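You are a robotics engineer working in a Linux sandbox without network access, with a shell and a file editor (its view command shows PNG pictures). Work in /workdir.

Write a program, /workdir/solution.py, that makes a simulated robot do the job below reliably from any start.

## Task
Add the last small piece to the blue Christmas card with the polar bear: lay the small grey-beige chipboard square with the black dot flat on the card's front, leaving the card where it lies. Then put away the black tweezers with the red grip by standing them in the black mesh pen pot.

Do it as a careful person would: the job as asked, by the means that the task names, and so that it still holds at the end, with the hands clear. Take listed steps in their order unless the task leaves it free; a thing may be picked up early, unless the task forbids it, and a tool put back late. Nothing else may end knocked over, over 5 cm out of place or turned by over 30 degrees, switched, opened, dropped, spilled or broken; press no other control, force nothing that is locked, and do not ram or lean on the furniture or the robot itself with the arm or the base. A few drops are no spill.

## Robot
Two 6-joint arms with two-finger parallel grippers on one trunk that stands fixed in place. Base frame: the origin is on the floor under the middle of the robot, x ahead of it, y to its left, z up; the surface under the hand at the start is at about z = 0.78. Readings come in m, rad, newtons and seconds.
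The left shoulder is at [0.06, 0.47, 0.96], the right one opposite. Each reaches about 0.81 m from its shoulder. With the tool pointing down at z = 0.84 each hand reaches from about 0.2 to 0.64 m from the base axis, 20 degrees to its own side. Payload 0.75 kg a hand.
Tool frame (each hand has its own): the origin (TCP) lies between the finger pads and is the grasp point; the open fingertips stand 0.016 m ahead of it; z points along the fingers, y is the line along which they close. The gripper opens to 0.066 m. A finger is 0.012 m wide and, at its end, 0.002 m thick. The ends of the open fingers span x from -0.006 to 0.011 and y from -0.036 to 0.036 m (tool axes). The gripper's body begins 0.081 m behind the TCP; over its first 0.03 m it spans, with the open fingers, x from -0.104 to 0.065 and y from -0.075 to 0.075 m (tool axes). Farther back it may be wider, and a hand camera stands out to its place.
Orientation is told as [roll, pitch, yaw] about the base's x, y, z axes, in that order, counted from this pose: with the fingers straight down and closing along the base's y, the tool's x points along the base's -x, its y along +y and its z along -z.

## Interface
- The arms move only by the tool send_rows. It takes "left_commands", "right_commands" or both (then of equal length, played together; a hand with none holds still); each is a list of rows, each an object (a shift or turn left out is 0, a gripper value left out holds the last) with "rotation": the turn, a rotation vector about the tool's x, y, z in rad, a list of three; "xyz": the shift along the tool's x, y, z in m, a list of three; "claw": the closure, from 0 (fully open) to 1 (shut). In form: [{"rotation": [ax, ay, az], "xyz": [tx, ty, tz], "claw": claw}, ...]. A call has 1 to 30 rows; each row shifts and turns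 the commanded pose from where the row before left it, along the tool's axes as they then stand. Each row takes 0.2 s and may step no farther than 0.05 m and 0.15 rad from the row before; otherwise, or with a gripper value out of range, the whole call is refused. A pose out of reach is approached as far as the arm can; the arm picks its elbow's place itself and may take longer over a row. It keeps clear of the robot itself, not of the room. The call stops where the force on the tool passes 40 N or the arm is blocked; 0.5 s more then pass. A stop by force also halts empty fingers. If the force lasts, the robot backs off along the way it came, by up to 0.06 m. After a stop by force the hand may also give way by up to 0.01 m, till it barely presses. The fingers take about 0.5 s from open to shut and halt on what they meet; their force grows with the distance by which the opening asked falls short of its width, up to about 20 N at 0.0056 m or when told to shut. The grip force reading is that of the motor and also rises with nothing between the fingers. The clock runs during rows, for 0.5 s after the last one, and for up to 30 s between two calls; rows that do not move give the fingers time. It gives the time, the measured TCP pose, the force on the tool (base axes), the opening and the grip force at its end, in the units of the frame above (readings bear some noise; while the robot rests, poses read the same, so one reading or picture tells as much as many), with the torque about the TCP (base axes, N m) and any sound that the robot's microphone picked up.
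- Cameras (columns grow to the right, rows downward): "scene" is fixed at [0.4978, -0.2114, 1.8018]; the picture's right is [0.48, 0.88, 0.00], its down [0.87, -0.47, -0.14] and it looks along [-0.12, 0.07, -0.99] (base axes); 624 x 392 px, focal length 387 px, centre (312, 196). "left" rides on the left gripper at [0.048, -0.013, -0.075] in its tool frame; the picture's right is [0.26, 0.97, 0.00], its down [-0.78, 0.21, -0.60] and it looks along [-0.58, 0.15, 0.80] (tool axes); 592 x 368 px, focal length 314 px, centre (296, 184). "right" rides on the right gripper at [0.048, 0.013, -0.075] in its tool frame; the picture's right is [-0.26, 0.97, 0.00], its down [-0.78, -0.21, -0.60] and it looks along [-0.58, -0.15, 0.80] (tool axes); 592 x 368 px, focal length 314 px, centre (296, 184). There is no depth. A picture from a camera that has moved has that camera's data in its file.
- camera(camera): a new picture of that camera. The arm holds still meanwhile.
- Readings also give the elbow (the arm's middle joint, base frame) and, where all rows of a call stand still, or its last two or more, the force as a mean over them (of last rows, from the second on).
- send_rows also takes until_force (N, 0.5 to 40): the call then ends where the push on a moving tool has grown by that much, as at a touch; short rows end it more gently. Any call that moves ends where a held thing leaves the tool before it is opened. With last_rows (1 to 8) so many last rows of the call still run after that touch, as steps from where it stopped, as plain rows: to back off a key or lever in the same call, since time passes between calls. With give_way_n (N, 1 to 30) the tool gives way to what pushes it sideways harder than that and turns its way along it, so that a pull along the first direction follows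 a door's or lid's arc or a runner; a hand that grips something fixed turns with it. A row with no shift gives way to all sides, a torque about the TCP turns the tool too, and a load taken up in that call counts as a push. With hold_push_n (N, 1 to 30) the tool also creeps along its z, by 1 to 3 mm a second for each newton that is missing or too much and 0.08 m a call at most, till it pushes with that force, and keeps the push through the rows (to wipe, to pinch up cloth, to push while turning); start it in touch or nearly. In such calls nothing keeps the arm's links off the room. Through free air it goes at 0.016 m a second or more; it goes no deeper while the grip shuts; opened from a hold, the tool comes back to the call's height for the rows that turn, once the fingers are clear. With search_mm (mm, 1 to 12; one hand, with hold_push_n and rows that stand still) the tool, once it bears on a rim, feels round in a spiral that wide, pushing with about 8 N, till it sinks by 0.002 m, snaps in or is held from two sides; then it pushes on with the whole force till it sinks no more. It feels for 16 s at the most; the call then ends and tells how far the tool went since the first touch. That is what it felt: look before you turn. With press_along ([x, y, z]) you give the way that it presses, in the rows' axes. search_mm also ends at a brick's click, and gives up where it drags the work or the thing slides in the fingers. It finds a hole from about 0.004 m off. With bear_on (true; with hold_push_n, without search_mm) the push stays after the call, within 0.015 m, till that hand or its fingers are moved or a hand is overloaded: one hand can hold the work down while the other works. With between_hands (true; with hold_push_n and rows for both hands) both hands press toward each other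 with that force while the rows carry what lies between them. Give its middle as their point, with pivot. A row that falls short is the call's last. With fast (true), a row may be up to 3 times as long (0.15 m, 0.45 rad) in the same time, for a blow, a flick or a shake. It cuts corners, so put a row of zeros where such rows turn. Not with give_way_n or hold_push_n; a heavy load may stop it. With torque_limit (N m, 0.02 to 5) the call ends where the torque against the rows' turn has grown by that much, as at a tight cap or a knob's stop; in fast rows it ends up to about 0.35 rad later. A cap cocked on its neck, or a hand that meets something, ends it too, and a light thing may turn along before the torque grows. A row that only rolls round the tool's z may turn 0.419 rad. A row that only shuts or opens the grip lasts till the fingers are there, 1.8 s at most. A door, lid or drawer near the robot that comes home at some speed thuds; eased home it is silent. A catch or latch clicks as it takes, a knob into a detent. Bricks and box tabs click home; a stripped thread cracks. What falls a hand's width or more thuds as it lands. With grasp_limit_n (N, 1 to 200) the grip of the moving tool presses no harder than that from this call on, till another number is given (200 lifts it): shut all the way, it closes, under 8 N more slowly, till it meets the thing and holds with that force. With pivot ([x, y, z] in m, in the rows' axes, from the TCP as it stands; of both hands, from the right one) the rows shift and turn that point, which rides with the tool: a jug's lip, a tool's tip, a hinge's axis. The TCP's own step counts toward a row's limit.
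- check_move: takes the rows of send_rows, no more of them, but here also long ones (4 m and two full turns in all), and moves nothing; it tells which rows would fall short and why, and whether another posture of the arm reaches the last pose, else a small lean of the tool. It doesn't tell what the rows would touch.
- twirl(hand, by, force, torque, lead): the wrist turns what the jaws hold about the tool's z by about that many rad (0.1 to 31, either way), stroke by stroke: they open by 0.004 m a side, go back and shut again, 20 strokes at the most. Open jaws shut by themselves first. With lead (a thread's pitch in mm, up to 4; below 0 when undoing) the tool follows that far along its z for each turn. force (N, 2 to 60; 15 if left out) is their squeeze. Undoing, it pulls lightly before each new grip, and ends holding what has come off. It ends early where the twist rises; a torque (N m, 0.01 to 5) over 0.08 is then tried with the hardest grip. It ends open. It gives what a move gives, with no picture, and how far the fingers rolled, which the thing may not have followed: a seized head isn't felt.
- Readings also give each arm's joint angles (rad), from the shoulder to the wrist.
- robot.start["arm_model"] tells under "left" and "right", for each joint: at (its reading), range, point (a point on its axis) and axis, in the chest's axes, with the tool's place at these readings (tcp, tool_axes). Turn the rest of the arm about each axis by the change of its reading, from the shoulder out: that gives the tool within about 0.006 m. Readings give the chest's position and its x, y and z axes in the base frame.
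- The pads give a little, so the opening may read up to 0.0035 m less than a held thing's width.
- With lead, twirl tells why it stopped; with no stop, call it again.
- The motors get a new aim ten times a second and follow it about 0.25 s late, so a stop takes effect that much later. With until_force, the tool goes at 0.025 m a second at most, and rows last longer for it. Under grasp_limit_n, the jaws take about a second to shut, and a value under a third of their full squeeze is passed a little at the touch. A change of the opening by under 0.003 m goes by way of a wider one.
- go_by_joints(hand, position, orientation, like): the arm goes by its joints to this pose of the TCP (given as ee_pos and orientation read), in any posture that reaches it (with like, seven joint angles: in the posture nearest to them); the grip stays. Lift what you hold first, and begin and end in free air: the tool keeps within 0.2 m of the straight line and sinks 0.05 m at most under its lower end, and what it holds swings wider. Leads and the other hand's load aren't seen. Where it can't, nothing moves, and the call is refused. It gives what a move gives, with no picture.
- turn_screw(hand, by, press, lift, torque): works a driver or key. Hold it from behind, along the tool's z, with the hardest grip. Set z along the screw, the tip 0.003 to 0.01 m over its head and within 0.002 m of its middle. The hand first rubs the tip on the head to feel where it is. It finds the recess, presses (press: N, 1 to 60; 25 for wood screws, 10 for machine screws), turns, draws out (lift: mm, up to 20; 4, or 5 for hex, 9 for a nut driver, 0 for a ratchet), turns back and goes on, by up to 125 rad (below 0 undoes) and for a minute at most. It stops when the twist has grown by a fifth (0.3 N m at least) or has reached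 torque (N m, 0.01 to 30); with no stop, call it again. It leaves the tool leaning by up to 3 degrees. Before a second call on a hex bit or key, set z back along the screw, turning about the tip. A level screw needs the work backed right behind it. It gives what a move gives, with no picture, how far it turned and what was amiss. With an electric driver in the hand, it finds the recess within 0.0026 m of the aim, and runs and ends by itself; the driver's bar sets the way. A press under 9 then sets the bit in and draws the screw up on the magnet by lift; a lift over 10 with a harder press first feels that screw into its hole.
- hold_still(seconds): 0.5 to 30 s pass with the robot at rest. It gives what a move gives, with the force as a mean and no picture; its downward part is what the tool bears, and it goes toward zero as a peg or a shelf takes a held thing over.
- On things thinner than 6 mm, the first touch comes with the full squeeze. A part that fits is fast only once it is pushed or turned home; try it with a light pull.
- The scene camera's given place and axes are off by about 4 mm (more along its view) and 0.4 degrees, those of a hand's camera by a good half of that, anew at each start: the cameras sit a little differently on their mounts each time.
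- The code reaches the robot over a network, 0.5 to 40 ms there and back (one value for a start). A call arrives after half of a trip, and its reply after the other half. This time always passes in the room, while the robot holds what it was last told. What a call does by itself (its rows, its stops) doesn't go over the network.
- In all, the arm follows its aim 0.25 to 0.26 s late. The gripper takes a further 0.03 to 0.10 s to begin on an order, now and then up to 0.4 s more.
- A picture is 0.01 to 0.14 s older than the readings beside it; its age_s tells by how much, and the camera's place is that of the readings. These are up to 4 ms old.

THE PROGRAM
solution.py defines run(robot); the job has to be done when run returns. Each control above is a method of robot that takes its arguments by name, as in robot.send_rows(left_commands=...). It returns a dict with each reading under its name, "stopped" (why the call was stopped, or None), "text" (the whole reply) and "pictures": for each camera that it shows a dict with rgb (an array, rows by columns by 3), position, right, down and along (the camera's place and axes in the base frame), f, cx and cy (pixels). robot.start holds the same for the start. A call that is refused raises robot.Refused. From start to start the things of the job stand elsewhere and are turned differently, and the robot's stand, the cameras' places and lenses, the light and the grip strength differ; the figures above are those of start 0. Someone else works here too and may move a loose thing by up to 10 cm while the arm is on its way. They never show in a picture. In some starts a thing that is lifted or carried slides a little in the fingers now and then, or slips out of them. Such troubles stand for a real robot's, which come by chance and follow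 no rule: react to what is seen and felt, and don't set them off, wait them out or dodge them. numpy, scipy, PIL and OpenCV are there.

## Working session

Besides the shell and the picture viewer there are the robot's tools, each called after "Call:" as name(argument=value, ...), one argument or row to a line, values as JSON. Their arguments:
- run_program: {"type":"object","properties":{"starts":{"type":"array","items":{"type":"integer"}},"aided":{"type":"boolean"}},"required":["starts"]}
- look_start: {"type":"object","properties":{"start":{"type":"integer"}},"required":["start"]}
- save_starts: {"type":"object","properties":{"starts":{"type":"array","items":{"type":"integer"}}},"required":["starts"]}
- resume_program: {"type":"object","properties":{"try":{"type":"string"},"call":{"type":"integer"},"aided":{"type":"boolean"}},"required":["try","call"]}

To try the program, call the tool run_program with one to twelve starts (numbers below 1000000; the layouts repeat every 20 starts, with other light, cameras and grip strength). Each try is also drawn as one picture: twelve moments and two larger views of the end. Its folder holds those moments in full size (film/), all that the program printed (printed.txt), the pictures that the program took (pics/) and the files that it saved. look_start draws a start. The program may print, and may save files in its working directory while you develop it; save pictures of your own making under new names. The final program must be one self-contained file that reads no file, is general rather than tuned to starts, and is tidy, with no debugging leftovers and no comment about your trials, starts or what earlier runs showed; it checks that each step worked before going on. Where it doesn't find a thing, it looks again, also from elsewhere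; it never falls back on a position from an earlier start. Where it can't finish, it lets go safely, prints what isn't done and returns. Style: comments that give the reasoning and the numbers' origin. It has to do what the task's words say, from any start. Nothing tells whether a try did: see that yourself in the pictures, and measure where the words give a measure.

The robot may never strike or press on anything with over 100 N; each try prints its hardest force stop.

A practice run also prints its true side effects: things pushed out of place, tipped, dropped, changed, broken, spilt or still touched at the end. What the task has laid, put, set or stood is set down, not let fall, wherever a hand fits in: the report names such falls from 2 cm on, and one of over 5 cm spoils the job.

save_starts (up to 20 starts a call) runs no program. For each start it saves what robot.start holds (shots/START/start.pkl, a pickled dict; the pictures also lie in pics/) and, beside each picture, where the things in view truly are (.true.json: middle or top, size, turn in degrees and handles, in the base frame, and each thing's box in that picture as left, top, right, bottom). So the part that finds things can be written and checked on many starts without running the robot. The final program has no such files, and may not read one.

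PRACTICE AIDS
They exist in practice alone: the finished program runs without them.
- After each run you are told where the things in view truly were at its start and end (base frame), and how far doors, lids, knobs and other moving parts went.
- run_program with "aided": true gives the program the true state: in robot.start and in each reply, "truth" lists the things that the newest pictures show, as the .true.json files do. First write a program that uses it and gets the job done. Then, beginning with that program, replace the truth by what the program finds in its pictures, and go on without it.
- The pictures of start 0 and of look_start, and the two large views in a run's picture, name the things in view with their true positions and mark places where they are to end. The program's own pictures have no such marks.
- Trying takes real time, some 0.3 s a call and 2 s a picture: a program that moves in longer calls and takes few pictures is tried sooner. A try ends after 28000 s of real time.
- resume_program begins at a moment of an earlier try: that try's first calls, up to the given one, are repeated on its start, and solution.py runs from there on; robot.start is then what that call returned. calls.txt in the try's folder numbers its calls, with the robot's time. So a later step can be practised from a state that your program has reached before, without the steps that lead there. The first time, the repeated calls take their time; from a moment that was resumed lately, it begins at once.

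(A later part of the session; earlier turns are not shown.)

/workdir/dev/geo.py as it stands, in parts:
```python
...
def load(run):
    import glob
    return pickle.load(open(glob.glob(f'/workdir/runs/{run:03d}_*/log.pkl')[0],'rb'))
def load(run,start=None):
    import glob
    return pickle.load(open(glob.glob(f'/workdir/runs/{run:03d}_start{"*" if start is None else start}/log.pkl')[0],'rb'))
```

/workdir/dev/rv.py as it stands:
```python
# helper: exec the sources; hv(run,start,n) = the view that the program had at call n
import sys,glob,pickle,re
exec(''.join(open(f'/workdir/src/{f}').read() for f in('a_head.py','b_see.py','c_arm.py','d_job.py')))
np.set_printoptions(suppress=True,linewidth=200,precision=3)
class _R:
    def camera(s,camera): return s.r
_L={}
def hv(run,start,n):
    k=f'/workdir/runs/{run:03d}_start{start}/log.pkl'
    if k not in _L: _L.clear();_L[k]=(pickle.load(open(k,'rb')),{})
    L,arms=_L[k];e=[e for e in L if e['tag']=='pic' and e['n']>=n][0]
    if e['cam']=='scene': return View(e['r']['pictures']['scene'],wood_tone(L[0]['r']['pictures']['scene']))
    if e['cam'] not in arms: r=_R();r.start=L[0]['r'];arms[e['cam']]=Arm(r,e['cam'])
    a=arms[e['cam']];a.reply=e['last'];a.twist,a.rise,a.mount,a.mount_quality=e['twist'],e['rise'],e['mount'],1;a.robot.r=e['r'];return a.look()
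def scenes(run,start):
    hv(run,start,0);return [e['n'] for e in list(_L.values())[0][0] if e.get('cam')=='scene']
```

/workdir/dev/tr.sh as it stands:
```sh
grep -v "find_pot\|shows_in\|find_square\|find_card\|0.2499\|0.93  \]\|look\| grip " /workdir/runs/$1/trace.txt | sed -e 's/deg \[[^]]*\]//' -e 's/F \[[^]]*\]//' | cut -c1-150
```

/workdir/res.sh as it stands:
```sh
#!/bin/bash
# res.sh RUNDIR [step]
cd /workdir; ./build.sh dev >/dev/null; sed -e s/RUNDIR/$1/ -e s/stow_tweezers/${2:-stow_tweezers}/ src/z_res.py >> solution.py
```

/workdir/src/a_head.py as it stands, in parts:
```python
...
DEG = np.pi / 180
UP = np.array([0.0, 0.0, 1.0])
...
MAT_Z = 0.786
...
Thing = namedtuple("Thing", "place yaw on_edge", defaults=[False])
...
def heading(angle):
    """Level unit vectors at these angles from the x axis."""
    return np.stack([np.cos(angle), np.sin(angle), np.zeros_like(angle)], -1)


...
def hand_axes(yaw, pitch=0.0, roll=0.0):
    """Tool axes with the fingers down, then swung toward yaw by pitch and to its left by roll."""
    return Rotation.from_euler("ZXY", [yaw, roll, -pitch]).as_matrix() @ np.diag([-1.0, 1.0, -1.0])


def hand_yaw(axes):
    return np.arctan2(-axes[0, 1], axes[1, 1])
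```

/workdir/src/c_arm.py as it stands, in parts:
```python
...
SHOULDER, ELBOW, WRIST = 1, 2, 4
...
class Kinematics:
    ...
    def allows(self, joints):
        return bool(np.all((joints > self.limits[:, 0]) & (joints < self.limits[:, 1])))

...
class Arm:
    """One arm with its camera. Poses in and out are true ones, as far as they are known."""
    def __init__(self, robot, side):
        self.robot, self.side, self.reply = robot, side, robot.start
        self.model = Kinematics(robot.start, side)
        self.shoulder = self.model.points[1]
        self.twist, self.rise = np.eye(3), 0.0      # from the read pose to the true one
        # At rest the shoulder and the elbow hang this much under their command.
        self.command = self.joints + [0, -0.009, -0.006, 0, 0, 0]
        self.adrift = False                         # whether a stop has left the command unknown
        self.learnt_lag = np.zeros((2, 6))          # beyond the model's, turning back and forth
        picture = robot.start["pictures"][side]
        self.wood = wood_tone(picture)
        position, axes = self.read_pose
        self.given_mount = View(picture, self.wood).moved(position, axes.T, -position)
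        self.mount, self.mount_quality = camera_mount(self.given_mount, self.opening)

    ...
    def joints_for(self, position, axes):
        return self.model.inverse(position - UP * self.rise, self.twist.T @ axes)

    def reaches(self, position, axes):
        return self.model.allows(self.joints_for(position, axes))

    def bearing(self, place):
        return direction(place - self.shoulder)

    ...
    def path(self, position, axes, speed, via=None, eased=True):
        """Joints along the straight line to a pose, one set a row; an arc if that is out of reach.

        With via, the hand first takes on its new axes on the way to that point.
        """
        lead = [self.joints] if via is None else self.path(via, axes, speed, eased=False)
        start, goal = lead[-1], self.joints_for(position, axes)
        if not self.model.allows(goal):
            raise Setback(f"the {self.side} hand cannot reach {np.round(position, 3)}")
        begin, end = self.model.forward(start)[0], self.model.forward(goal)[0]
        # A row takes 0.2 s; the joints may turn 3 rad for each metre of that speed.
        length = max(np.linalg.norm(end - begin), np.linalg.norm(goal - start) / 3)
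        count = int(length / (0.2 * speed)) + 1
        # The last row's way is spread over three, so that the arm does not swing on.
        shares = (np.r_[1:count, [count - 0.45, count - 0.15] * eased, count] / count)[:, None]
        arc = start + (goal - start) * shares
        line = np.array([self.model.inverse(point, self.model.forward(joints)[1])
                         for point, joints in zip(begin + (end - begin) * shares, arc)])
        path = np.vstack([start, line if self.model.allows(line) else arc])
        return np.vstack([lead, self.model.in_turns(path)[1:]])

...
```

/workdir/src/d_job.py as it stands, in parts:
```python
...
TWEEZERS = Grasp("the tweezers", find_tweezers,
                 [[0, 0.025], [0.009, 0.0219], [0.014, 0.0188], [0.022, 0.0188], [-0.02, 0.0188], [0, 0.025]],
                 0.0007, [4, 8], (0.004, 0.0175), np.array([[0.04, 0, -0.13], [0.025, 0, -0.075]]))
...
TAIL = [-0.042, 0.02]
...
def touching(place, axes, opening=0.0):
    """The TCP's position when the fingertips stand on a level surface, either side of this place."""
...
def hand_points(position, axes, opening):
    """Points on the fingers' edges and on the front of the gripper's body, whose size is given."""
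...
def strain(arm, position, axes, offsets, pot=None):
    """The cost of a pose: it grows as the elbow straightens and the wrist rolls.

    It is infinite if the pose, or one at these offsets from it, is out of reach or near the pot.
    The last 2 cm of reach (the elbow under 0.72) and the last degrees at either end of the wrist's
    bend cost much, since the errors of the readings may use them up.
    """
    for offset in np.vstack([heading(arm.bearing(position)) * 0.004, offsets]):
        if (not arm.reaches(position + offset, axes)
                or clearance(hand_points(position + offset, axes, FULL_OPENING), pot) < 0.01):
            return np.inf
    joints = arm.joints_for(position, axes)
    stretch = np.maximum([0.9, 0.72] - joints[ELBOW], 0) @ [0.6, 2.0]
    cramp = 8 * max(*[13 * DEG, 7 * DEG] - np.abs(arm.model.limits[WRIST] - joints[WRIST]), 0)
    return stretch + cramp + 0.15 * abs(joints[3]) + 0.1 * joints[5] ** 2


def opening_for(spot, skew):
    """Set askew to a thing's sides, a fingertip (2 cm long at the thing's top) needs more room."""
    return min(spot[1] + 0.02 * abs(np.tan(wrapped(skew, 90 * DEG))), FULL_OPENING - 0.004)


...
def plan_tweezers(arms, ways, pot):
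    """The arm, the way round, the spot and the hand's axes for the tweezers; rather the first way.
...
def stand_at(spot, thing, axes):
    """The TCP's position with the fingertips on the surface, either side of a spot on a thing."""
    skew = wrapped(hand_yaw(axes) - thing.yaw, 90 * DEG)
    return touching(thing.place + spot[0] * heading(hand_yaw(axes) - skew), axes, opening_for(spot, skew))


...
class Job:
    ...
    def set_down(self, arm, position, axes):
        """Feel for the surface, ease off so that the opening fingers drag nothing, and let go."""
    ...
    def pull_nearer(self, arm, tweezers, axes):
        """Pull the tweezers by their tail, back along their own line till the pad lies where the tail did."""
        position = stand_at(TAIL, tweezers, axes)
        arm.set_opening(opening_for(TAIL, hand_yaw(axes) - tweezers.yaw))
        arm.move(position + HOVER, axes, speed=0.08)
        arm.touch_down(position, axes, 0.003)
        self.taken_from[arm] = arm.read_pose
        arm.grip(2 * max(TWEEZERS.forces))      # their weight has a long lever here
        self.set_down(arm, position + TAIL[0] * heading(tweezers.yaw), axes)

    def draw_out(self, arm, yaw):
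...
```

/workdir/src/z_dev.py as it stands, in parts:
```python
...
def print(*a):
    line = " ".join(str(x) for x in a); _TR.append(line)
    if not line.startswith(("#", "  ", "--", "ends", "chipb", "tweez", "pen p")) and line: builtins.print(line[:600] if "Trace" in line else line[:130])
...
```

View /workdir/runs/064_start205/film.png

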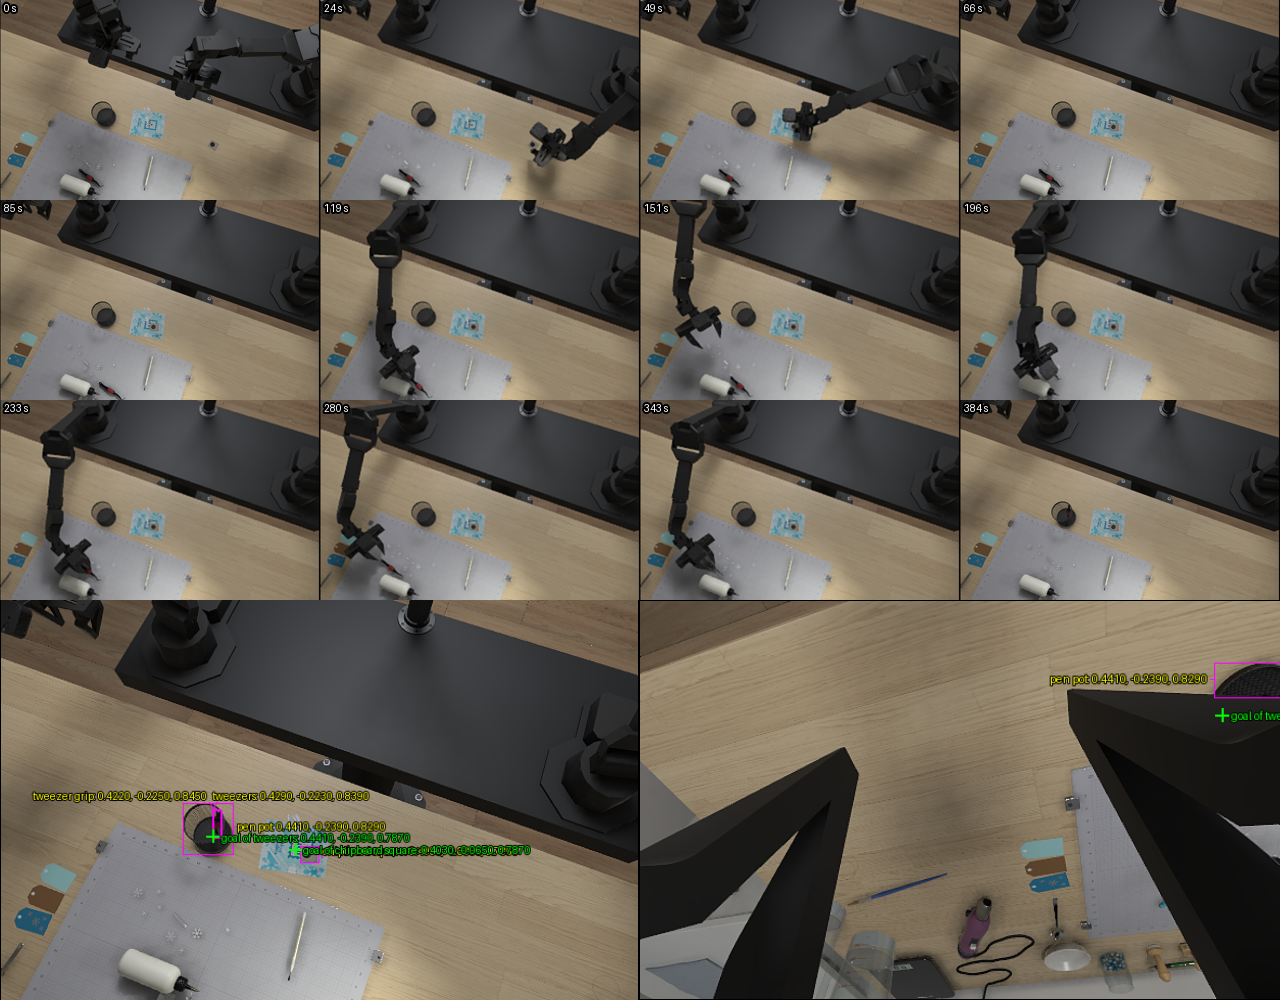

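```bash
cd /workdir && sh dev/tr.sh 064_start205 | sed -n '/find_tweezers/,$p' | grep -E "tweezers\[|Setback|touch_down|level" | cut -c1-150; cat dev/moved.py | head -20; python3 dev/moved.py 064_start205 2>&1 | grep -i "cap" | cut -c1-200 | head
```

```text
#44(1) t77.7 r move to [ 0.657  -0.2497  0.8458] err [ 0.9 -0.6 -0.2]   w66.1/0.1  tweezers[0.702, -0.093, 0.79] y-97.0 t0
Setback: the hand does not see the tweezers at the same place as before
#53(0) t97.2 r level twist [-0.9 -1.3 -1.9] rise 2.2 w66.1/0.0  
#57(2) t109.8 r touch_down to [ 0.6915 -0.145   0.8085] err [1.2 1.3 0.4]   w23.8/0.0  
#58(1) t111.3 r set_opening  w7.9/14.5  tweezers[0.709, -0.095, 0.793] y-105.0 t16
#61(2) t120.4 r move to [ 0.6827 -0.1861  0.8155] err [ 1.8  0.3 -0.5]   w7.9/14.0  tweezers[0.7, -0.137, 0.799] y-105.0 t15
#63(2) t123.1 r touch_down to [ 0.6827 -0.1861  0.8085] err [ 1.4 -0.6 -0.3]   w7.9/13.7  tweezers[0.7, -0.138, 0.793] y-105.0 t15
#65(1) t126.8 r set_opening  w16.9/0.0  tweezers[0.701, -0.137, 0.79] y-105.0 t0
Setback: the tweezers had to be pulled nearer first
#77(0) t154.6 r level twist [-1.3 -0.8 -1.5] rise 2.4 w66.1/0.0  
#83(2) t170.7 r touch_down to [ 0.6975 -0.1493  0.8084] err [ 3.4 -0.1 -0.1]   w29.3/0.2  
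#86(1) t173.7 r set_opening  w14.9/5.4  tweezers[0.704, -0.139, 0.79] y-111.0 t1
#87(1) t174.7 r set_opening  w14.9/6.1  tweezers[0.704, -0.139, 0.791] y-111.0 t1
#89(1) t178.1 r move to [ 0.7026 -0.1486  0.8298] err [-0.1 -0.2 -1.7]   w14.9/5.3  tweezers[0.704, -0.139, 0.807] y-111.0 t1
Setback: stopped in row 11 (right hand): the held thing left the tool; the commanded pose is now the measured one
#91(1) t181.8 r set_opening  w0.0/0.1  tweezers[0.665, -0.205, 0.791] y-99.0 t0
#107(0) t217.0 r level twist [-2.  -0.8 -1.3] rise -0.4 w66.1/0.1  
#112(2) t229.6 r touch_down to [ 0.6656 -0.2138  0.8073] err [ 0.9 -1.7  1. ]   w27.4/1.0  
#116(1) t233.0 r set_opening  w15.1/3.3  tweezers[0.668, -0.205, 0.791] y-102.0 t6
#119(1) t237.4 r move to [ 0.668  -0.2144  0.8259] err [ -2.5  -1.2 -11.3]   w14.8/9.1  tweezers[0.665, -0.206, 0.798] y-102.0 t6
Setback: stopped in row 13 (right hand): the held thing left the tool; the commanded pose is now the measured one
#121(1) t241.5 r set_opening  w0.0/25.9  tweezers[0.682, -0.273, 0.795] y-108.0 t180
#137(0) t275.1 r level twist [-2.3 -0.3 -1.6] rise -0.5 w66.1/0.0  
#146(2) t291.7 r touch_down to [ 0.6826 -0.281   0.8073] err [-2.4 -1.4  1.5]   w27.4/0.5  
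#153(1) t297.3 r set_opening  w14.9/2.9  tweezers[0.679, -0.273, 0.796] y-110.0 t173
#155(1) t299.2 r set_opening  w14.8/8.5  tweezers[0.679, -0.272, 0.796] y-110.0 t173
#156(1) t301.7 r move to [ 0.6807 -0.2797  0.8271] err [-3.3 -0.8 -4.5]   w0.0/25.7 ! tweezers[0.672, -0.275, 0.794] y-105.0 t90
Setback: stopped in row 10 (right hand): the held thing left the tool; the commanded pose is now the measured one
#174(0) t336.3 r level twist [-2.2 -0.5 -1.2] rise -1.2 w66.1/0.2  
#179(2) t346.1 r touch_down to [ 0.6752 -0.2819  0.8073] err [1.8 0.8 1.2]   w27.2/0.0  
#183(1) t350.0 r set_opening  w9.4/6.3  tweezers[0.674, -0.277, 0.794] y-112.0 t81
#184(1) t350.9 r set_opening  w9.4/6.1  tweezers[0.675, -0.277, 0.794] y-112.0 t81
#186(1) t353.2 r move to [ 0.6778 -0.2789  0.8269] err [-0.7 -0.3 -4.9]   w9.4/6.4  tweezers[0.674, -0.277, 0.808] y-112.0 t82
#188(1) t363.0 r move to [ 0.443  -0.249   0.9794] err [0.5 0.4 1.3]   w9.4/5.6  tweezers[0.434, -0.237, 0.971] y132.0 t89
#190(1) t367.1 r move to [ 0.4334 -0.2344  0.9044] err [0.4 0.5 2.3]   w9.4/6.1  tweezers[0.424, -0.223, 0.897] y132.0 t89
#192(1) t368.9 r move to [ 0.4364 -0.2364  0.8704] err [0.2 0.9 0.6]   w9.4/6.3  tweezers[0.426, -0.224, 0.861] y133.0 t89
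#193(1) t370.0 r set_opening  w16.4/0.1  tweezers[0.429, -0.223, 0.839] y149.0 t97
# moved.py run start [name...]: when things moved
import sys;sys.path.insert(0,'/workdir/dev')
from geo import *
L=load(int(sys.argv[1]),sys.argv[2]);names=sys.argv[3:];last={};seen={}
for e in L:
    for t in e['r'].get('truth',[]):
        if t['name'] in names:
            c=np.array(t['centre'])
            if t['name'] not in last or np.abs(c-last[t['name']]).max()>.0015: print(seen.get(t['name']),'->',e.get('n',0),t['name'],t['centre'],t.get('yaw'),t.get('tilt'),t['size'] if t['name'] not in last else '');last[t['name']]=c
            seen[t['name']]=e.get('n',0)
```

```bash
cd /workdir && python3 dev/moved.py 64 205 "pick cap" "glue bottle" | cut -c1-150;  python3 dev/moved.py 64 201 "glue bottle" | cut -c1-150; python3 - <<'E'
import pickle,numpy as np
L=pickle.load(open('/workdir/runs/064_start205/log.pkl','rb'))
first={}
for e in L[:80]:
    for t in e['r'].get('truth',[]):
        c=t['centre']
        if 0.5<c[0]<0.85 and -0.42<c[1]<0.12: first.setdefault((t['name'],round(c[0]*50),round(c[1]*50)),t)
for k,t in first.items(): print(t['name'],t['centre'],t.get('size'),t.get('yaw'))
E
sh dev/tr.sh 064_start205 | sed -n '/^#89/,/^#93/p;/^#119/,/^#122/p'
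```

```text
None -> 22 pick cap [0.641, -0.229, 0.791] 69.0 90 [0.01, 0.01, 0.038]
None -> 22 glue bottle [0.73, -0.219, 0.811] 0.0 90 [0.051, 0.051, 0.125]
81 -> 82 glue bottle [0.732, -0.22, 0.811] -177.0 90 
89 -> 90 pick cap [0.627, -0.224, 0.791] -165.0 90 
None -> 19 glue bottle [0.73, -0.219, 0.811] 0.0 90 [0.051, 0.051, 0.125]
57 -> 58 glue bottle [0.728, -0.219, 0.812] -1.0 90 
58 -> 59 glue bottle [0.723, -0.221, 0.812] -5.0 90 
70 -> 71 glue bottle [0.724, -0.226, 0.811] -22.0 90 
71 -> 72 glue bottle [0.729, -0.228, 0.811] -26.0 90 
75 -> 76 glue bottle [0.734, -0.229, 0.812] -23.0 90 
80 -> 81 glue bottle [0.756, -0.236, 0.812] -19.0 90 
tweezers [0.688, -0.189, 0.791] [0.12, 0.017, 0.009] -99.0
wax pick [0.587, 0.013, 0.79] [0.008, 0.008, 0.133] 99.0
feathery paper snowflake [0.637, -0.182, 0.786] [0.02, 0.018, 0.0] -72.0
pick cap [0.641, -0.229, 0.791] [0.01, 0.01, 0.038] 69.0
pointed paper snowflake [0.661, -0.228, 0.786] [0.021, 0.018, 0.0] -70.0
tweezer grip [0.686, -0.196, 0.796] None None
nozzle cap [0.728, -0.146, 0.811] [0.026, 0.026, 0.046] -10.0
pointed paper snowflake [0.608, -0.33, 0.786] [0.021, 0.018, 0.0] -82.0
glue bottle [0.73, -0.219, 0.811] [0.051, 0.051, 0.125] 0.0
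sequin box lid [0.777, -0.183, 0.796] None None
paper star [0.675, -0.195, 0.786] [0.012, 0.011, 0.0] -70.0
stopper pin [0.837, -0.306, 0.79] [0.009, 0.009, 0.015] 47.0
tweezers [0.702, -0.093, 0.79] [0.12, 0.017, 0.009] -97.0
tweezer grip [0.701, -0.1, 0.796] None None
paper star [0.608, -0.128, 0.786] [0.012, 0.011, 0.0] -75.0
sequin [0.741, -0.141, 0.786] [0.006, 0.006, 0.001] -76.0
tweezers [0.704, -0.136, 0.811] [0.12, 0.017, 0.009] -105.0
tweezer grip [0.701, -0.143, 0.816] None None
#89(1) t178.1 r move to [ 0.7026 -0.1486  0.8298] err [-0.1 -0.2 -1.7]   w14.9/5.3  tweezers[0.704, -0.139, 0.807] y-111.0 t1
Setback: stopped in row 11 (right hand): the held thing left the tool; the commanded pose is now the measured one
#91(1) t181.8 r set_opening  w0.0/0.1  tweezers[0.665, -0.205, 0.791] y-99.0 t0
#92(1) t183.4 r set_opening  w20.0/0.0  
#94(2) t187.7 r move to [ 0.682  -0.2062  0.8526] err [ 0.5  0.4 -0.1]   w20.0/0.1  
#95(1) t189.9 r set_opening  w32.0/0.1  
#98(3) t195.5 r move to [ 0.6818 -0.2061  0.8729] err [-0.3  0.   0.4]   w32.0/0.0  
#100(1) t204.4 r move to [ 0.25   -0.5201  1.0999] err [-1.6  3.6 -4. ]   w32.0/0.1  
#101(1) t206.4 r set_opening  w66.1/0.1  
    find_tweezers [ 662.7 -212.4  786. ] y76.0
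#104(1) t215.3 r move to [ 0.6137 -0.324   0.8764] err [-1.8 -0.4 -2.4]   w66.1/0.1  
    find_tweezers [ 670.4 -196.5  786. ] y76.0
#106(1) t217.0 r move to [ 0.6402 -0.2638  0.8458] err [-0.  -0.4 -1.2]   w66.1/0.1  
    find_tweezers [ 669.  -204.1  786. ] y76.0
#107(0) t217.0 r level twist [-2.  -0.8 -1.3] rise -0.4 w66.1/0.1  
    find_tweezers [ 669.  -210.2  786. ] y76.0
#108(1) t221.3 r set_opening  w27.2/0.0  
#109(1) t224.7 r move to [ 0.6653 -0.2138  0.8203] err [-0.8  0.6  0.4]   w27.2/0.1  
    find_tweezers [ 669.4 -210.2  786. ] y76.0
#112(2) t229.6 r touch_down to [ 0.6656 -0.2138  0.8073] err [ 0.9 -1.7  1. ]   w27.4/1.0  
    find_tweezers [ 669.1 -210.4  786. ] y76.0
#116(1) t233.0 r set_opening  w15.1/3.3  tweezers[0.668, -0.205, 0.791] y-102.0 t6
#117(1) t233.9 r set_opening  w15.1/3.7  
#118(1) t234.9 r set_opening  w14.8/9.1  
#119(1) t237.4 r move to [ 0.668  -0.2144  0.8259] err [ -2.5  -1.2 -11.3]   w14.8/9.1  tweezers[0.665, -0.206, 0.798] y-102.0 t6
#119(1) t237.4 r move to [ 0.668  -0.2144  0.8259] err [ -2.5  -1.2 -11.3]   w14.8/9.1  tweezers[0.665, -0.206, 0.798] y-102.0 t6
Setback: stopped in row 13 (right hand): the held thing left the tool; the commanded pose is now the measured one
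Setback: stopped in row 13 (right hand): the held thing left the tool; the commanded pose is now the measured one
#121(1) t241.5 r set_opening  w0.0/25.9  tweezers[0.682, -0.273, 0.795] y-108.0 t180
#121(1) t241.5 r set_opening  w0.0/25.9  tweezers[0.682, -0.273, 0.795] y-108.0 t180
#122(1) t243.0 r set_opening  w20.0/0.0  
#122(1) t243.0 r set_opening  w20.0/0.0  
#126(4) t250.6 r move to [ 0.6459 -0.2982  0.8389] err [-1.1 -0.5 -0.4]   w20.0/0.0  
#127(1) t251.7 r set_opening  w32.0/0.0  
#128(1) t253.9 r move to [ 0.6463 -0.2985  0.8667] err [-1.7 -0.3 -1.5]   w32.0/0.0  
#130(1) t262.2 r move to [ 0.25   -0.5201  1.0999] err [-0.5  1.1  3. ]   w32.0/0.1  
#131(1) t263.7 r set_opening  w66.1/0.1  
    find_tweezers [ 679.1 -281.1  786. ] y74.0
#134(1) t273.4 r move to [ 0.6262 -0.3909  0.8764] err [-1.4  1.2 -0.5]   w66.1/0.0  
    find_tweezers [ 688.7 -262.8  786. ] y74.0
#136(1) t275.1 r move to [ 0.6562 -0.329   0.8458] err [-1.3  1.1 -0.3]   w66.1/0.0  
    find_tweezers [ 686.6 -271.4  786. ] y74.0
#137(0) t275.1 r level twist [-2.3 -0.3 -1.6] rise -0.5 w66.1/0.0  
    find_tweezers [ 685.7 -278.9  786. ] y74.0
#138(1) t279.6 r set_opening  w27.2/0.0  
#139(1) t282.7 r move to [ 0.6819 -0.2823  0.8203] err [-1.8  0.  -0.3]   w27.2/0.0  
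    find_tweezers [ 685.7 -278.7  786. ] y74.0
#143(3) t288.5 r move to [ 0.6819 -0.2821  0.8203] err [ 1.5 -0.4  0.2]   w27.2/0.1  
    find_tweezers [ 686.4 -277.5  786. ] y76.0
#146(2) t291.7 r touch_down to [ 0.6826 -0.281   0.8073] err [-2.4 -1.4  1.5]   w27.4/0.5  
    find_tweezers [ 685.7 -278.9  786. ] y76.0
#153(1) t297.3 r set_opening  w14.9/2.9  tweezers[0.679, -0.273, 0.796] y-110.0 t173
#154(1) t298.2 r set_opening  w14.9/3.0  
#155(1) t299.2 r set_opening  w14.8/8.5  tweezers[0.679, -0.272, 0.796] y-110.0 t173
#156(1) t301.7 r move to [ 0.6807 -0.2797  0.8271] err [-3.3 -0.8 -4.5]   w0.0/25.7 ! tweezers[0.672, -0.275, 0.794] y-105.0 t90
Setback: stopped in row 10 (right hand): the held thing left the tool; the commanded pose is now the measured one
#157(1) t302.7 r set_opening  w0.0/25.9  
#158(1) t304.6 r set_opening  w20.0/0.0  
#162(4) t311.0 r move to [ 0.6771 -0.2803  0.826 ] err [-2.8  0.2 -0.3]   w20.0/0.1  
#163(1) t312.2 r set_opening  w32.0/0.0  
#165(2) t316.0 r move to [ 0.6745 -0.2799  0.8512] err [-0.4 -0.2  0.2]   w32.0/0.0  
#167(1) t322.9 r move to [ 0.25   -0.5201  1.0999] err [-0.3  1.   0.5]   w32.0/0.1  
#168(1) t324.9 r set_opening  w66.1/0.0  
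    find_tweezers [ 674.3 -285.1  786. ] y74.0
#171(1) t334.6 r move to [ 0.6214 -0.3949  0.8764] err [0.1 0.4 0.4]   w66.1/0.1  
    find_tweezers [ 681.3 -261.4  786. ] y72.0
#173(1) t336.3 r move to [ 0.6489 -0.3276  0.8458] err [ 0.4 -0.4  0.8]   w66.1/0.2  
    find_tweezers [ 679.9 -270.9  786. ] y72.0
#174(0) t336.3 r level twist [-2.2 -0.5 -1.2] rise -1.2 w66.1/0.2  
    find_tweezers [ 678.4 -279.2  786. ] y72.0
#175(1) t341.0 r set_opening  w27.2/0.1  
#176(1) t343.1 r move to [ 0.6745 -0.2826  0.8203] err [ 0.5 -0.1  1.1]   w27.2/0.1  
    find_tweezers [ 679.2 -278.6  786. ] y72.0
#179(2) t346.1 r touch_down to [ 0.6752 -0.2819  0.8073] err [1.8 0.8 1.2]   w27.2/0.0  
    find_tweezers [ 679.4 -278.1  786. ] y72.0
#183(1) t350.0 r set_opening  w9.4/6.3  tweezers[0.674, -0.277, 0.794] y-112.0 t81
#184(1) t350.9 r set_opening  w9.4/6.1  tweezers[0.675, -0.277, 0.794] y-112.0 t81
#185(1) t351.9 r set_opening  w9.4/5.8  
#186(1) t353.2 r move to [ 0.6778 -0.2789  0.8269] err [-0.7 -0.3 -4.9]   w9.4/6.4  tweezers[0.674, -0.277, 0.808] y-112.0 t82
#188(1) t363.0 r move to [ 0.443  -0.249   0.9794] err [0.5 0.4 1.3]   w9.4/5.6  tweezers[0.434, -0.237, 0.971] y132.0 t89
    find_rim [ 439. -238.  786.] y0.0
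#190(1) t367.1 r move to [ 0.4334 -0.2344  0.9044] err [0.4 0.5 2.3]   w9.4/6.1  tweezers[0.424, -0.223, 0.897] y132.0 t89
    find_rim [ 442. -240.  784.] y0.0
#192(1) t368.9 r move to [ 0.4364 -0.2364  0.8704] err [0.2 0.9 0.6]   w9.4/6.3  tweezers[0.426, -0.224, 0.861] y133.0 t89
#193(1) t370.0 r set_opening  w16.4/0.1  tweezers[0.429, -0.223, 0.839] y149.0 t97
#194(1) t373.2 r move to [ 0.4364 -0.2364  0.9834] err [-1.3 -1.9 -2.3]   w16.4/0.0  
#195(1) t374.5 r set_opening  w65.5/0.0  
#196(1) t375.9 r move to [ 0.4576 -0.2576  0.9834] err [-1.1 -0.8  0.1]   w65.5/0.0  
    find_rim [ 440. -239.  786.] y0.0
#198(1) t380.8 r move to [ 0.25   -0.5201  1.0999] err [-2.1  1.6  1.6]   w65.5/0.1  
# end 
```

```bash
cd /workdir && cat dev/tplan.py | head -30; cat > dev/reach.py <<'E'
import sys,pickle,numpy as np
sys.path.insert(0,'/workdir')
exec(''.join(open(f'/workdir/src/{n}.py').read() for n in ('a_head','b_see','c_arm','d_job')))
class R: start=pickle.load(open('/workdir/shots/0/start.pkl','rb'))
arm=Arm(R,'right')
def bottle_gap(pts,dy=0):
    p=pts-[0.73,-0.219+dy,0.811]; a=heading(np.array(91.6*DEG)); s=p@a; r=np.linalg.norm(p-s[:,None]*a,axis=1)
    g=[]
    for s0,s1,rad in ((-0.0625,0.045,0.0255),(0.045,0.075,0.013),(0.075,0.096,0.005)):
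        ds=np.maximum(s0-s,s-s1); dr=r-rad
        g.append(np.where((ds<0)&(dr<0),np.maximum(ds,dr),np.hypot(np.maximum(ds,0),np.maximum(dr,0))).min())
    return min(g)
if __name__=='__main__':
  b=30*DEG
  for pitch in (26,34,38,42,50):
    for roll in (0,-8,-16):
        o=[]
        for yaw in (0,15,30,40,50,60,70,80):
            ax=hand_axes(yaw*DEG,pitch*DEG,roll*DEG); best=0
            for d in np.arange(0.62,0.82,0.001):
                pl=arm.shoulder+heading(np.array(b))*d; pl[2]=MAT_Z
                if arm.reaches(touching(pl,ax,0.025),ax): best=d; j=arm.joints_for(touching(pl,ax,0.025),ax)
            o.append(f"{best*1e3:.0f}/{j[4]/DEG:2.0f}")
        print(pitch,roll,' '.join(o))
E
python3 dev/reach.py
```

```text
exec(open('/workdir/dev/rv.py').read())
import time
L=pickle.load(open('/workdir/runs/046_start166/log.pkl','rb'))
r=_R();r.start=L[0]['r'];A=[Arm(r,'left'),Arm(r,'right')]
pot=Thing(np.array([.40,-.35,.78]),0.)
for x,y,yaw in ((.688,-.195,76),(.70,-.19,76),(.688,-.145,76),(.694,-.143,76),(.70,-.14,76),(.687,-.125,80),(.693,-.114,80),(.697,-.109,82),(.70,-.10,82),(.70,-.09,82),(.70,-.08,82),(.703,-.072,82),(.706,-.065,82)):
    t=time.time();th=Thing(np.array([x,y,.786]),yaw*DEG)
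    try:
        a,w,g,ax=plan_tweezers(A,[th,th._replace(yaw=th.yaw+np.pi)],pot)
        e=Rotation.from_matrix(ax@np.diag([-1.,1,-1])).as_euler('ZXY')/DEG;p=stand_at(g,w,ax)
        m=max([d for d in range(-9,40) if a.reaches(p-UP*.006+heading(a.bearing(p))*d*.001,ax)])
        print(x,y,round(level_distance(th.place,a.shoulder),3),a.side,'skew,roll,pitch',e-[yaw,0,0],g,a.joints_for(p,ax)[1:3],'margin',m,round(time.time()-t,1))
    except Setback as e: print(x,y,e,round(time.time()-t,1))
26 0 671/62 681/58 685/57 683/57 679/59 671/62 662/66 650/70
26 -8 655/67 673/62 684/57 688/56 689/56 686/57 681/59 672/62
26 -16 639/73 663/65 682/58 692/55 698/53 700/52 699/53 694/55
34 0 693/55 706/49 711/47 709/48 703/51 693/55 680/60 664/66
34 -8 678/61 698/53 710/48 714/47 713/47 707/49 698/53 686/59
34 -16 661/66 688/56 708/49 717/45 721/44 720/44 715/47 706/51
38 0 702/51 717/44 722/42 720/43 713/46 702/51 687/57 669/63
38 -8 687/57 709/48 721/42 724/41 722/42 716/46 705/50 690/56
38 -16 671/62 699/52 720/44 727/39 730/38 728/40 721/43 710/49
42 0 709/47 726/39 732/36 729/37 722/41 709/47 693/54 673/61
42 -8 695/53 719/43 732/37 734/35 731/37 723/42 710/47 693/55
42 -16 680/59 710/47 730/38 737/34 739/33 735/36 726/41 712/47
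50 0 722/41 742/29 748/24 745/26 736/32 722/41 702/49 679/59
50 -8 709/46 735/34 748/25 750/24 745/28 734/35 718/43 697/52
50 -16 695/52 727/38 747/26 752/22 752/23 745/29 732/37 714/46
```

```bash
cd /workdir && cat > dev/pull.py <<'E'
import sys; sys.path.insert(0,'/workdir/dev')
from reach import *
pot=Thing(np.array([.40,-.35,.78]),0.)
def show(th,dy=0):
    try: a,w,g,ax=plan_tweezers([arm],[th],pot)
    except Setback: return 'none',None,None,None
    e=Rotation.from_matrix(ax@np.diag([-1.,1,-1])).as_euler('ZXY')/DEG;p=stand_at(g,w,ax)
    m=max([d for d in range(-9,60) if a.reaches(p-UP*.006+heading(a.bearing(p))*d*.001,ax)])
    gap=bottle_gap(hand_points(p,ax,opening_for(g,hand_yaw(ax)-th.yaw)),dy)
    return f"{'TAIL' if g is TAIL else 'pad '} skew{e[0]-th.yaw/DEG:4.0f} roll{e[1]:4.0f} pitch{-e[2]:3.0f} margin{m:3d} gap{gap*1e3:4.0f}",g,p,ax
for x,y,yaw,dy in ((.688,-.189,81,0),(.688,-.139,81,.05),(.687,-.12,83,0),(.687,-.112,84,0),(.706,-.127,85,0),(.697,-.104,86,0),(.687,-.094,84,0),(.702,-.093,83,0),(.687,-.07,83,.05),(.70,-.075,83,.05),(.706,-.049,86,.05)):
    pad=np.array([x,y,.786])-0.009*heading(np.array(yaw*DEG)); th=Thing(pad,(yaw-4)*DEG)
    s,g,p,ax=show(th,dy); print(x,y,s,end='')
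    if g is TAIL:
        for side in (0,0.02):
            off=TAIL[0]*heading(np.array(th.yaw))-side*heading(arm.bearing(pad))
            hy=hand_yaw(ax); t2=Thing(pad+TAIL[0]*heading(np.array(th.yaw))+off-TAIL[0]*heading(hy),hy)
            print(f"\n      side {side} gap {bottle_gap(hand_points(p+off,ax,.017),dy)*1e3:.0f} ->",t2.place[:2].round(3),show(t2,dy)[0],end='')
    print()
E
python3 dev/pull.py
```

```text
0.688 -0.189 pad  skew  -8 roll  -8 pitch 42 margin 17 gap   0
0.688 -0.139 pad  skew  -8 roll -12 pitch 42 margin 10 gap   2
0.687 -0.12 pad  skew -12 roll -12 pitch 42 margin  6 gap   7
0.687 -0.112 pad  skew  -8 roll -16 pitch 42 margin  4 gap  11
0.706 -0.127 TAIL skew -12 roll -12 pitch 42 margin  8 gap  -8
      side 0 gap 2 -> [ 0.707 -0.18 ] pad  skew  -8 roll -12 pitch 42 margin 12 gap -13
      side 0.02 gap 20 -> [ 0.689 -0.189] pad  skew  -4 roll  -8 pitch 42 margin 18 gap  -2
0.697 -0.104 TAIL skew -12 roll -12 pitch 42 margin  7 gap   0
      side 0 gap 8 -> [ 0.699 -0.157] pad  skew  -8 roll -12 pitch 42 margin 10 gap  -6
      side 0.02 gap 26 -> [ 0.682 -0.166] pad  skew  -4 roll  -8 pitch 42 margin 17 gap   5
0.687 -0.094 TAIL skew  -8 roll -12 pitch 42 margin 12 gap  11
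      side 0 gap 21 -> [ 0.684 -0.146] pad  skew  -8 roll  -8 pitch 42 margin 10 gap   6
      side 0.02 gap 39 -> [ 0.667 -0.156] pad  skew  -4 roll  -8 pitch 42 margin 24 gap  21
0.702 -0.093 TAIL skew -12 roll -12 pitch 42 margin  5 gap  -1
      side 0 gap 8 -> [ 0.701 -0.146] pad  skew  -8 roll -12 pitch 42 margin  7 gap  -5
      side 0.02 gap 26 -> [ 0.684 -0.156] pad  skew  -4 roll  -8 pitch 42 margin 16 gap   8
0.687 -0.07 TAIL skew  -8 roll -12 pitch 42 margin  5 gap  12
      side 0 gap 23 -> [ 0.684 -0.122] pad  skew  -8 roll -12 pitch 42 margin 10 gap   5
      side 0.02 gap 41 -> [ 0.667 -0.132] pad  skew  -4 roll  -8 pitch 42 margin 18 gap  20
0.7 -0.075 TAIL skew -12 roll -16 pitch 42 margin  7 gap   0
      side 0 gap 12 -> [ 0.699 -0.128] pad  skew -12 roll -12 pitch 42 margin  5 gap -10
      side 0.02 gap 30 -> [ 0.682 -0.138] pad  skew  -4 roll  -8 pitch 42 margin 11 gap   6
0.706 -0.049 none
```

```bash
cd /workdir && cat > /tmp/g.py <<'E'
import sys; sys.path.insert(0,'/workdir/dev')
from reach import *
for name,(x,y,yaw),g in (('201 tail',(.706,-.127,85),TAIL),('201 pad',(.706,-.127,85),TWEEZERS.spots[0]),('nominal',(.688,-.189,81),TWEEZERS.spots[0])):
  print(name)
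  pad=np.array([x,y,.786])-0.009*heading(np.array(yaw*DEG)); th=Thing(pad,(yaw-4)*DEG)
  for roll in (-8,-12,-16,-20):
    o=[]
    for skew in (-4,-8,-12,-20,-28,-36):
        ax=hand_axes(th.yaw+skew*DEG,42*DEG,roll*DEG);p=stand_at(g,th,ax)
        m=max([-99]+[d for d in range(-30,60) if arm.reaches(p-UP*.006+heading(arm.bearing(p))*d*.001,ax)])
        o.append(f"{skew}: gap{bottle_gap(hand_points(p,ax,opening_for(g,skew*DEG)))*1e3:4.0f} m{m:3d}")
    print(roll,' | '.join(o))
E
python3 /tmp/g.py; for s in 182 183 184 185 186 187 188 189 190 191 192 193; do python3 dev/moved.py 60 $s "glue bottle" | tail -n +2 | tail -1; done; for s in 194 195 196 197 198 199 200 202 203 204; do python3 dev/moved.py 64 $s "glue bottle" | tail -n +2| tail -1; done
```

```text
201 tail
-8 -4: gap -12 m-15 | -8: gap -10 m -8 | -12: gap -10 m -1 | -20: gap -11 m 12 | -28: gap -11 m 21 | -36: gap -11 m 27
-12 -4: gap -10 m -5 | -8: gap  -8 m  2 | -12: gap  -8 m  8 | -20: gap  -9 m 19 | -28: gap -10 m 27 | -36: gap -10 m 31
-16 -4: gap  -8 m  4 | -8: gap  -7 m 11 | -12: gap  -6 m 17 | -20: gap  -8 m 26 | -28: gap  -9 m 32 | -36: gap -10 m 35
-20 -4: gap  -6 m 13 | -8: gap  -5 m 19 | -12: gap  -5 m 24 | -20: gap  -6 m 33 | -28: gap  -8 m 37 | -36: gap  -9 m 38
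201 pad
-8 -4: gap  -9 m-99 | -8: gap  -9 m-27 | -12: gap -11 m-20 | -20: gap -10 m -9 | -28: gap  -7 m -1 | -36: gap  -7 m  4
-12 -4: gap  -7 m-24 | -8: gap  -8 m-18 | -12: gap  -7 m-12 | -20: gap  -6 m -2 | -28: gap  -4 m  5 | -36: gap  -5 m  8
-16 -4: gap  -5 m-15 | -8: gap  -4 m -9 | -12: gap  -5 m -4 | -20: gap  -4 m  5 | -28: gap  -2 m 10 | -36: gap  -3 m 11
-20 -4: gap  -4 m -7 | -8: gap  -3 m -1 | -12: gap  -2 m  4 | -20: gap  -1 m 11 | -28: gap  -0 m 14 | -36: gap  -2 m 14
nominal
-8 -4: gap   0 m 10 | -8: gap   0 m 17 | -12: gap   0 m 24 | -20: gap   0 m 35 | -28: gap   0 m 43 | -36: gap   1 m 48
-12 -4: gap   2 m 19 | -8: gap   2 m 26 | -12: gap   2 m 32 | -20: gap   1 m 42 | -28: gap   1 m 48 | -36: gap   1 m 52
-16 -4: gap   4 m 28 | -8: gap   4 m 34 | -12: gap   3 m 40 | -20: gap   2 m 48 | -28: gap   2 m 53 | -36: gap   2 m 55
-20 -4: gap   5 m 37 | -8: gap   5 m 43 | -12: gap   4 m 47 | -20: gap   3 m 54 | -28: gap   2 m 58 | -36: gap   2 m 57
41 -> 42 glue bottle [0.733, -0.219, 0.811] -4.0 90 
67 -> 68 glue bottle [0.733, -0.219, 0.811] -3.0 90 
97 -> 98 glue bottle [0.732, -0.219, 0.812] -179.0 90 
81 -> 82 glue bottle [0.732, -0.218, 0.812] -180.0 90 
47 -> 48 glue bottle [0.732, -0.219, 0.812] -179.0 90 
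95 -> 96 glue bottle [0.732, -0.169, 0.812] -179.0 90 
54 -> 55 glue bottle [0.734, -0.22, 0.812] -4.0 90 
50 -> 51 glue bottle [0.732, -0.219, 0.812] -179.0 90 
67 -> 68 glue bottle [0.732, -0.219, 0.811] -2.0 90 
100 -> 101 glue bottle [0.734, -0.219, 0.811] -4.0 90 
67 -> 68 glue bottle [0.733, -0.219, 0.811] -3.0 90 
39 -> 40 glue bottle [0.732, -0.169, 0.811] -167.0 90 
44 -> 45 glue bottle [0.732, -0.219, 0.811] -3.0 90 
49 -> 50 glue bottle [0.732, -0.219, 0.811] -178.0 90 
46 -> 47 glue bottle [0.733, -0.219, 0.811] -178.0 90 
```

```bash
cd /workdir && python3 - <<'E'
import sys
sys.path.insert(0,'/workdir/dev'); from sub import sub
sub('c_arm.py',[("""        self.learnt_lag = np.zeros((2, 6))          # beyond the model's, turning back and forth
""","""        self.learnt_lag = np.zeros((2, 6))          # beyond the model's, turning back and forth
        self.spare_reach = 0.004                    # left over in plans; more once one has fallen short
"""),("""        if not self.model.allows(goal):
""","""        if not self.model.allows(goal):
            self.spare_reach += 0.01 * (goal[ELBOW] <= self.model.limits[ELBOW, 0])
""")])
sub('d_job.py',[("heading(arm.bearing(position)) * 0.004, offsets","heading(arm.bearing(position)) * arm.spare_reach, offsets"),
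('''        """Pull the tweezers by their tail, back along their own line till the pad lies where the tail did."""
''','''        """Pull the tweezers back by their tail till the pad lies where the tail did.

        They also come 2 cm toward the shoulder, which frees the flaring fingers of what lies beyond.
        """
'''),
("""        self.set_down(arm, position + TAIL[0] * heading(tweezers.yaw), axes)
""","""        pull = TAIL[0] * heading(tweezers.yaw) - 0.02 * heading(arm.bearing(position))
        self.set_down(arm, position + pull, axes)
""")])
E
./res.sh 064_start201; grep -B2 find_pot runs/064_start204/trace.txt | grep "^#" | cut -c1-60;  grep -B2 find_pot runs/064_start205/trace.txt | grep "^#" | cut -c1-60; grep -B2 find_pot runs/064_start199/trace.txt | grep "^#" | cut -c1-60; sh dev/tr.sh 064_start199 | sed -n '/find_tweezers/,$p' | grep -E "tweezers\[|Setback|pen pot" | cut -c1-150
```

```text
#32(1) t48.6 l move to [0.3605 0.0473 0.93  ] err [ 0.5 -0.6
#33(1) t53.1 l move to [0.2502 0.5201 1.1001] err [-0.3  0.8
#44(1) t82.2 r move to [ 0.25   -0.5199  1.1001] err [-0.3 -
#45(1) t83.3 r set_opening  w66.1/0.1  
#68(1) t140.3 r move to [ 0.25   -0.5199  1.1001] err [-2.6 
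#69(1) t141.6 r set_opening  w66.1/0.3  
#38(1) t61.6 l move to [0.3801 0.0718 0.93  ] err [ 0.   0.4
#39(1) t66.0 l move to [0.25   0.5199 1.0999] err [-1.4  1.5
#46(1) t79.6 r move to [ 0.618  -0.3169  0.93  ] err [ 0.7  
#47(1) t84.8 r move to [ 0.25   -0.5201  1.0999] err [-1.6  
#70(1) t141.2 r move to [ 0.25   -0.5201  1.0999] err [-0.1 
#71(1) t142.9 r set_opening  w66.1/0.0  
#100(1) t204.4 r move to [ 0.25   -0.5201  1.0999] err [-1.6
#101(1) t206.4 r set_opening  w66.1/0.1  
#130(1) t262.2 r move to [ 0.25   -0.5201  1.0999] err [-0.5
#131(1) t263.7 r set_opening  w66.1/0.1  
#167(1) t322.9 r move to [ 0.25   -0.5201  1.0999] err [-0.3
#168(1) t324.9 r set_opening  w66.1/0.0  
#33(1) t55.6 l move to [ 0.3138 -0.0171  0.93  ] err [-0.9  
#34(1) t60.7 l move to [0.2501 0.52   1.1   ] err [-2.   1.4
#67(1) t128.9 r move to [ 0.2499 -0.52    1.1   ] err [-0.6 
#68(1) t130.1 r set_opening  w66.0/0.1  
#95(1) t180.3 r move to [ 0.2499 -0.52    1.1   ] err [-0.4 
#96(1) t181.4 r set_opening  w66.0/0.1  
#123(1) t232.7 r move to [ 0.2499 -0.52    1.1   ] err [-0.6
#124(1) t233.9 r set_opening  w65.6/0.1  
#53(1) t94.8 r set_opening  w15.0/3.9  tweezers[0.688, -0.189, 0.791] y-102.0 t3
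#56(1) t98.1 r move to [ 0.6785 -0.1935  0.8266] err [0.4 1.2 0.8]   w15.0/6.1  tweezers[0.688, -0.188, 0.81] y-102.0 t3
#58(1) t107.3 r move to [ 0.4316 -0.2436  0.9804] err [ 64.  -25.1  11.5]   w6.5/0.0 ! tweezers[0.479, -0.23, 0.785] y127.0 t3
Setback: stopped in row 24 (right hand): the held thing left the tool; the commanded pose is now the measured one
#80(3) t154.5 r touch_down to [ 0.4969 -0.2825  0.807 ] err [-0.7 -0.1 -1.2]   w21.8/1.7  tweezers[0.478, -0.23, 0.786] y127.0 t1
#81(1) t156.1 r set_opening  w0.0/25.2  tweezers[0.475, -0.228, 0.785] y123.0 t3
Setback: the tweezers had to be pulled nearer first
#109(1) t207.8 r set_opening  w4.1/16.4  tweezers[0.462, -0.232, 0.785] y139.0 t5 pen pot[0.389, -0.269, 0.829] y148.0 t0
#112(2) t212.0 r move to [ 0.511  -0.3037  0.808 ] err [1.4 0.6 0.1]   w3.7/15.2  tweezers[0.487, -0.269, 0.791] y141.0 t3
#114(2) t214.5 r touch_down to [ 0.511  -0.3037  0.801 ] err [1.7 0.7 3.7]   w3.7/15.4  tweezers[0.488, -0.269, 0.791] y141.0 t8
#115(1) t215.6 r move to [ 0.5127 -0.303   0.8056] err [-0.4 -0.4 -1. ]   w3.7/16.0  tweezers[0.487, -0.27, 0.791] y141.0 t8
#116(1) t217.6 r set_opening  w12.6/0.0  tweezers[0.487, -0.269, 0.79] y138.0 t7
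#117(1) t218.9 r move to [ 0.5133 -0.3033  0.8204] err [-1.7 -0.4 -2.8]   w12.6/0.0  tweezers[0.486, -0.269, 0.79] y136.0 t15
Setback: the tweezers had to be pulled nearer first
#143(1) t265.3 r set_opening  w13.6/3.6  tweezers[0.484, -0.269, 0.79] y134.0 t13
#146(1) t268.9 r move to [ 0.4727 -0.2642  0.819 ] err [-4.8 -1.4 -1.4]   w12.6/5.5  tweezers[0.48, -0.272, 0.806] y136.0 t12
#149(2) t284.2 r move to [ 0.3963 -0.2658  0.9806] err [ 2.1 -1.1  0. ]   w11.6/5.9  tweezers[0.381, -0.255, 0.99] y-17.0 t61
#151(1) t288.2 r move to [ 0.3804 -0.2723  0.8996] err [ 1.1 -0.   3. ]   w11.6/5.6  tweezers[0.365, -0.26, 0.912] y-16.0 t62
#153(1) t290.1 r move to [ 0.3804 -0.2673  0.8656] err [0.2 1.  2.3]   w11.6/6.2  tweezers[0.365, -0.254, 0.877] y-17.0 t62
#154(1) t291.2 r set_opening  w18.7/0.1  tweezers[0.371, -0.253, 0.843] y-56.0 t93
#155(1) t294.6 r move to [ 0.3804 -0.2673  0.9786] err [-3.6 -2.1 -3.4]   w18.7/0.1  tweezers[0.366, -0.256, 0.843] y-6.0 t87
```

Call:
resume_program(
  try="064_start201",
  call=47,
  aided=true,
)

```text
start 201: the program ran to its end; ended at 255 s after 83 calls; force stops 0; side effects: glue bottle was pushed out of place; picture: runs/065_start201/film.png
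truly, at the start (base frame, m): chipboard square middle [0.404, 0.144, 0.781], turned -39.0 degrees; tweezers middle [0.688, -0.189, 0.791], turned -99.0 degrees; pen pot middle [0.355, -0.306, 0.829], turned 70.0 degrees; card front middle [0.394, 0.001, 0.782], turned to -0.0 degrees (shut 0.0, open 172.0); ribbon bow middle [0.41, -0.025, 0.786], turned to -0.0 degrees (shut -4.0, open 60.0); ribbon bow middle [0.436, -0.042, 0.783], turned to -4.5 degrees (shut -9.0, open 60.0); wax pick middle [0.587, 0.013, 0.79], turned 99.0 degrees
truly, at the end (base frame, m): chipboard square middle [0.376, 0.0, 0.785], turned -54.0 degrees; tweezers middle [0.334, -0.308, 0.839], turned -167.0 degrees; pen pot middle [0.355, -0.306, 0.829], turned 70.0 degrees; tweezer grip middle [0.336, -0.31, 0.847], turned to -0.0 degrees (shut 0.0, open 4.0); card offcut middle [0.525, 0.594, 0.784], turned -95.0 degrees; card offcut middle [0.525, 0.618, 0.784], turned -91.0 degrees; scrap tray middle [0.525, 0.63, 0.792], turned -90.0 degrees; card offcut middle [0.525, 0.642, 0.784], turned -87.0 degrees
truly, parts that move: card front turns from 0 (shut) to 172 (open) degrees: -0 at the start, -0 to -0 on the way, -0 at the end; ribbon bow turns from -4 (shut) to 60 (open) degrees: -0 at the start, -0 to -0 on the way, 0 at the end; ribbon bow turns from -9 (shut) to 60 (open) degrees: -4.5 at the start, -4.5 to -4.4 on the way, -4.4 at the end; tweezer grip turns from 0 (shut) to 4 (open) degrees: -0 at the start, -0 to -0 on the way, -0 at the end; sequin box lid turns from 0 (shut) to 150 (open) degrees: -0 at the start, -0 to -0 on the way, -0 at the end; ribbon bow turns from -4 (shut) to 60 (open) degrees: 0.1 at the start, 0.1 to 5.7 on the way, 1 at the end; ribbon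 bow turns from -9 (shut) to 60 (open) degrees: -4.1 at the start, -4.5 to -4.1 on the way, -4.5 at the end; ribbon bow turns from -9 (shut) to 60 (open) degrees: -4.5 at the start, -4.5 to -4.5 on the way, -4.5 at the end
Setback: the hand does not see the tweezers at the same place as before
Setback: the tweezers had to be pulled nearer first
```

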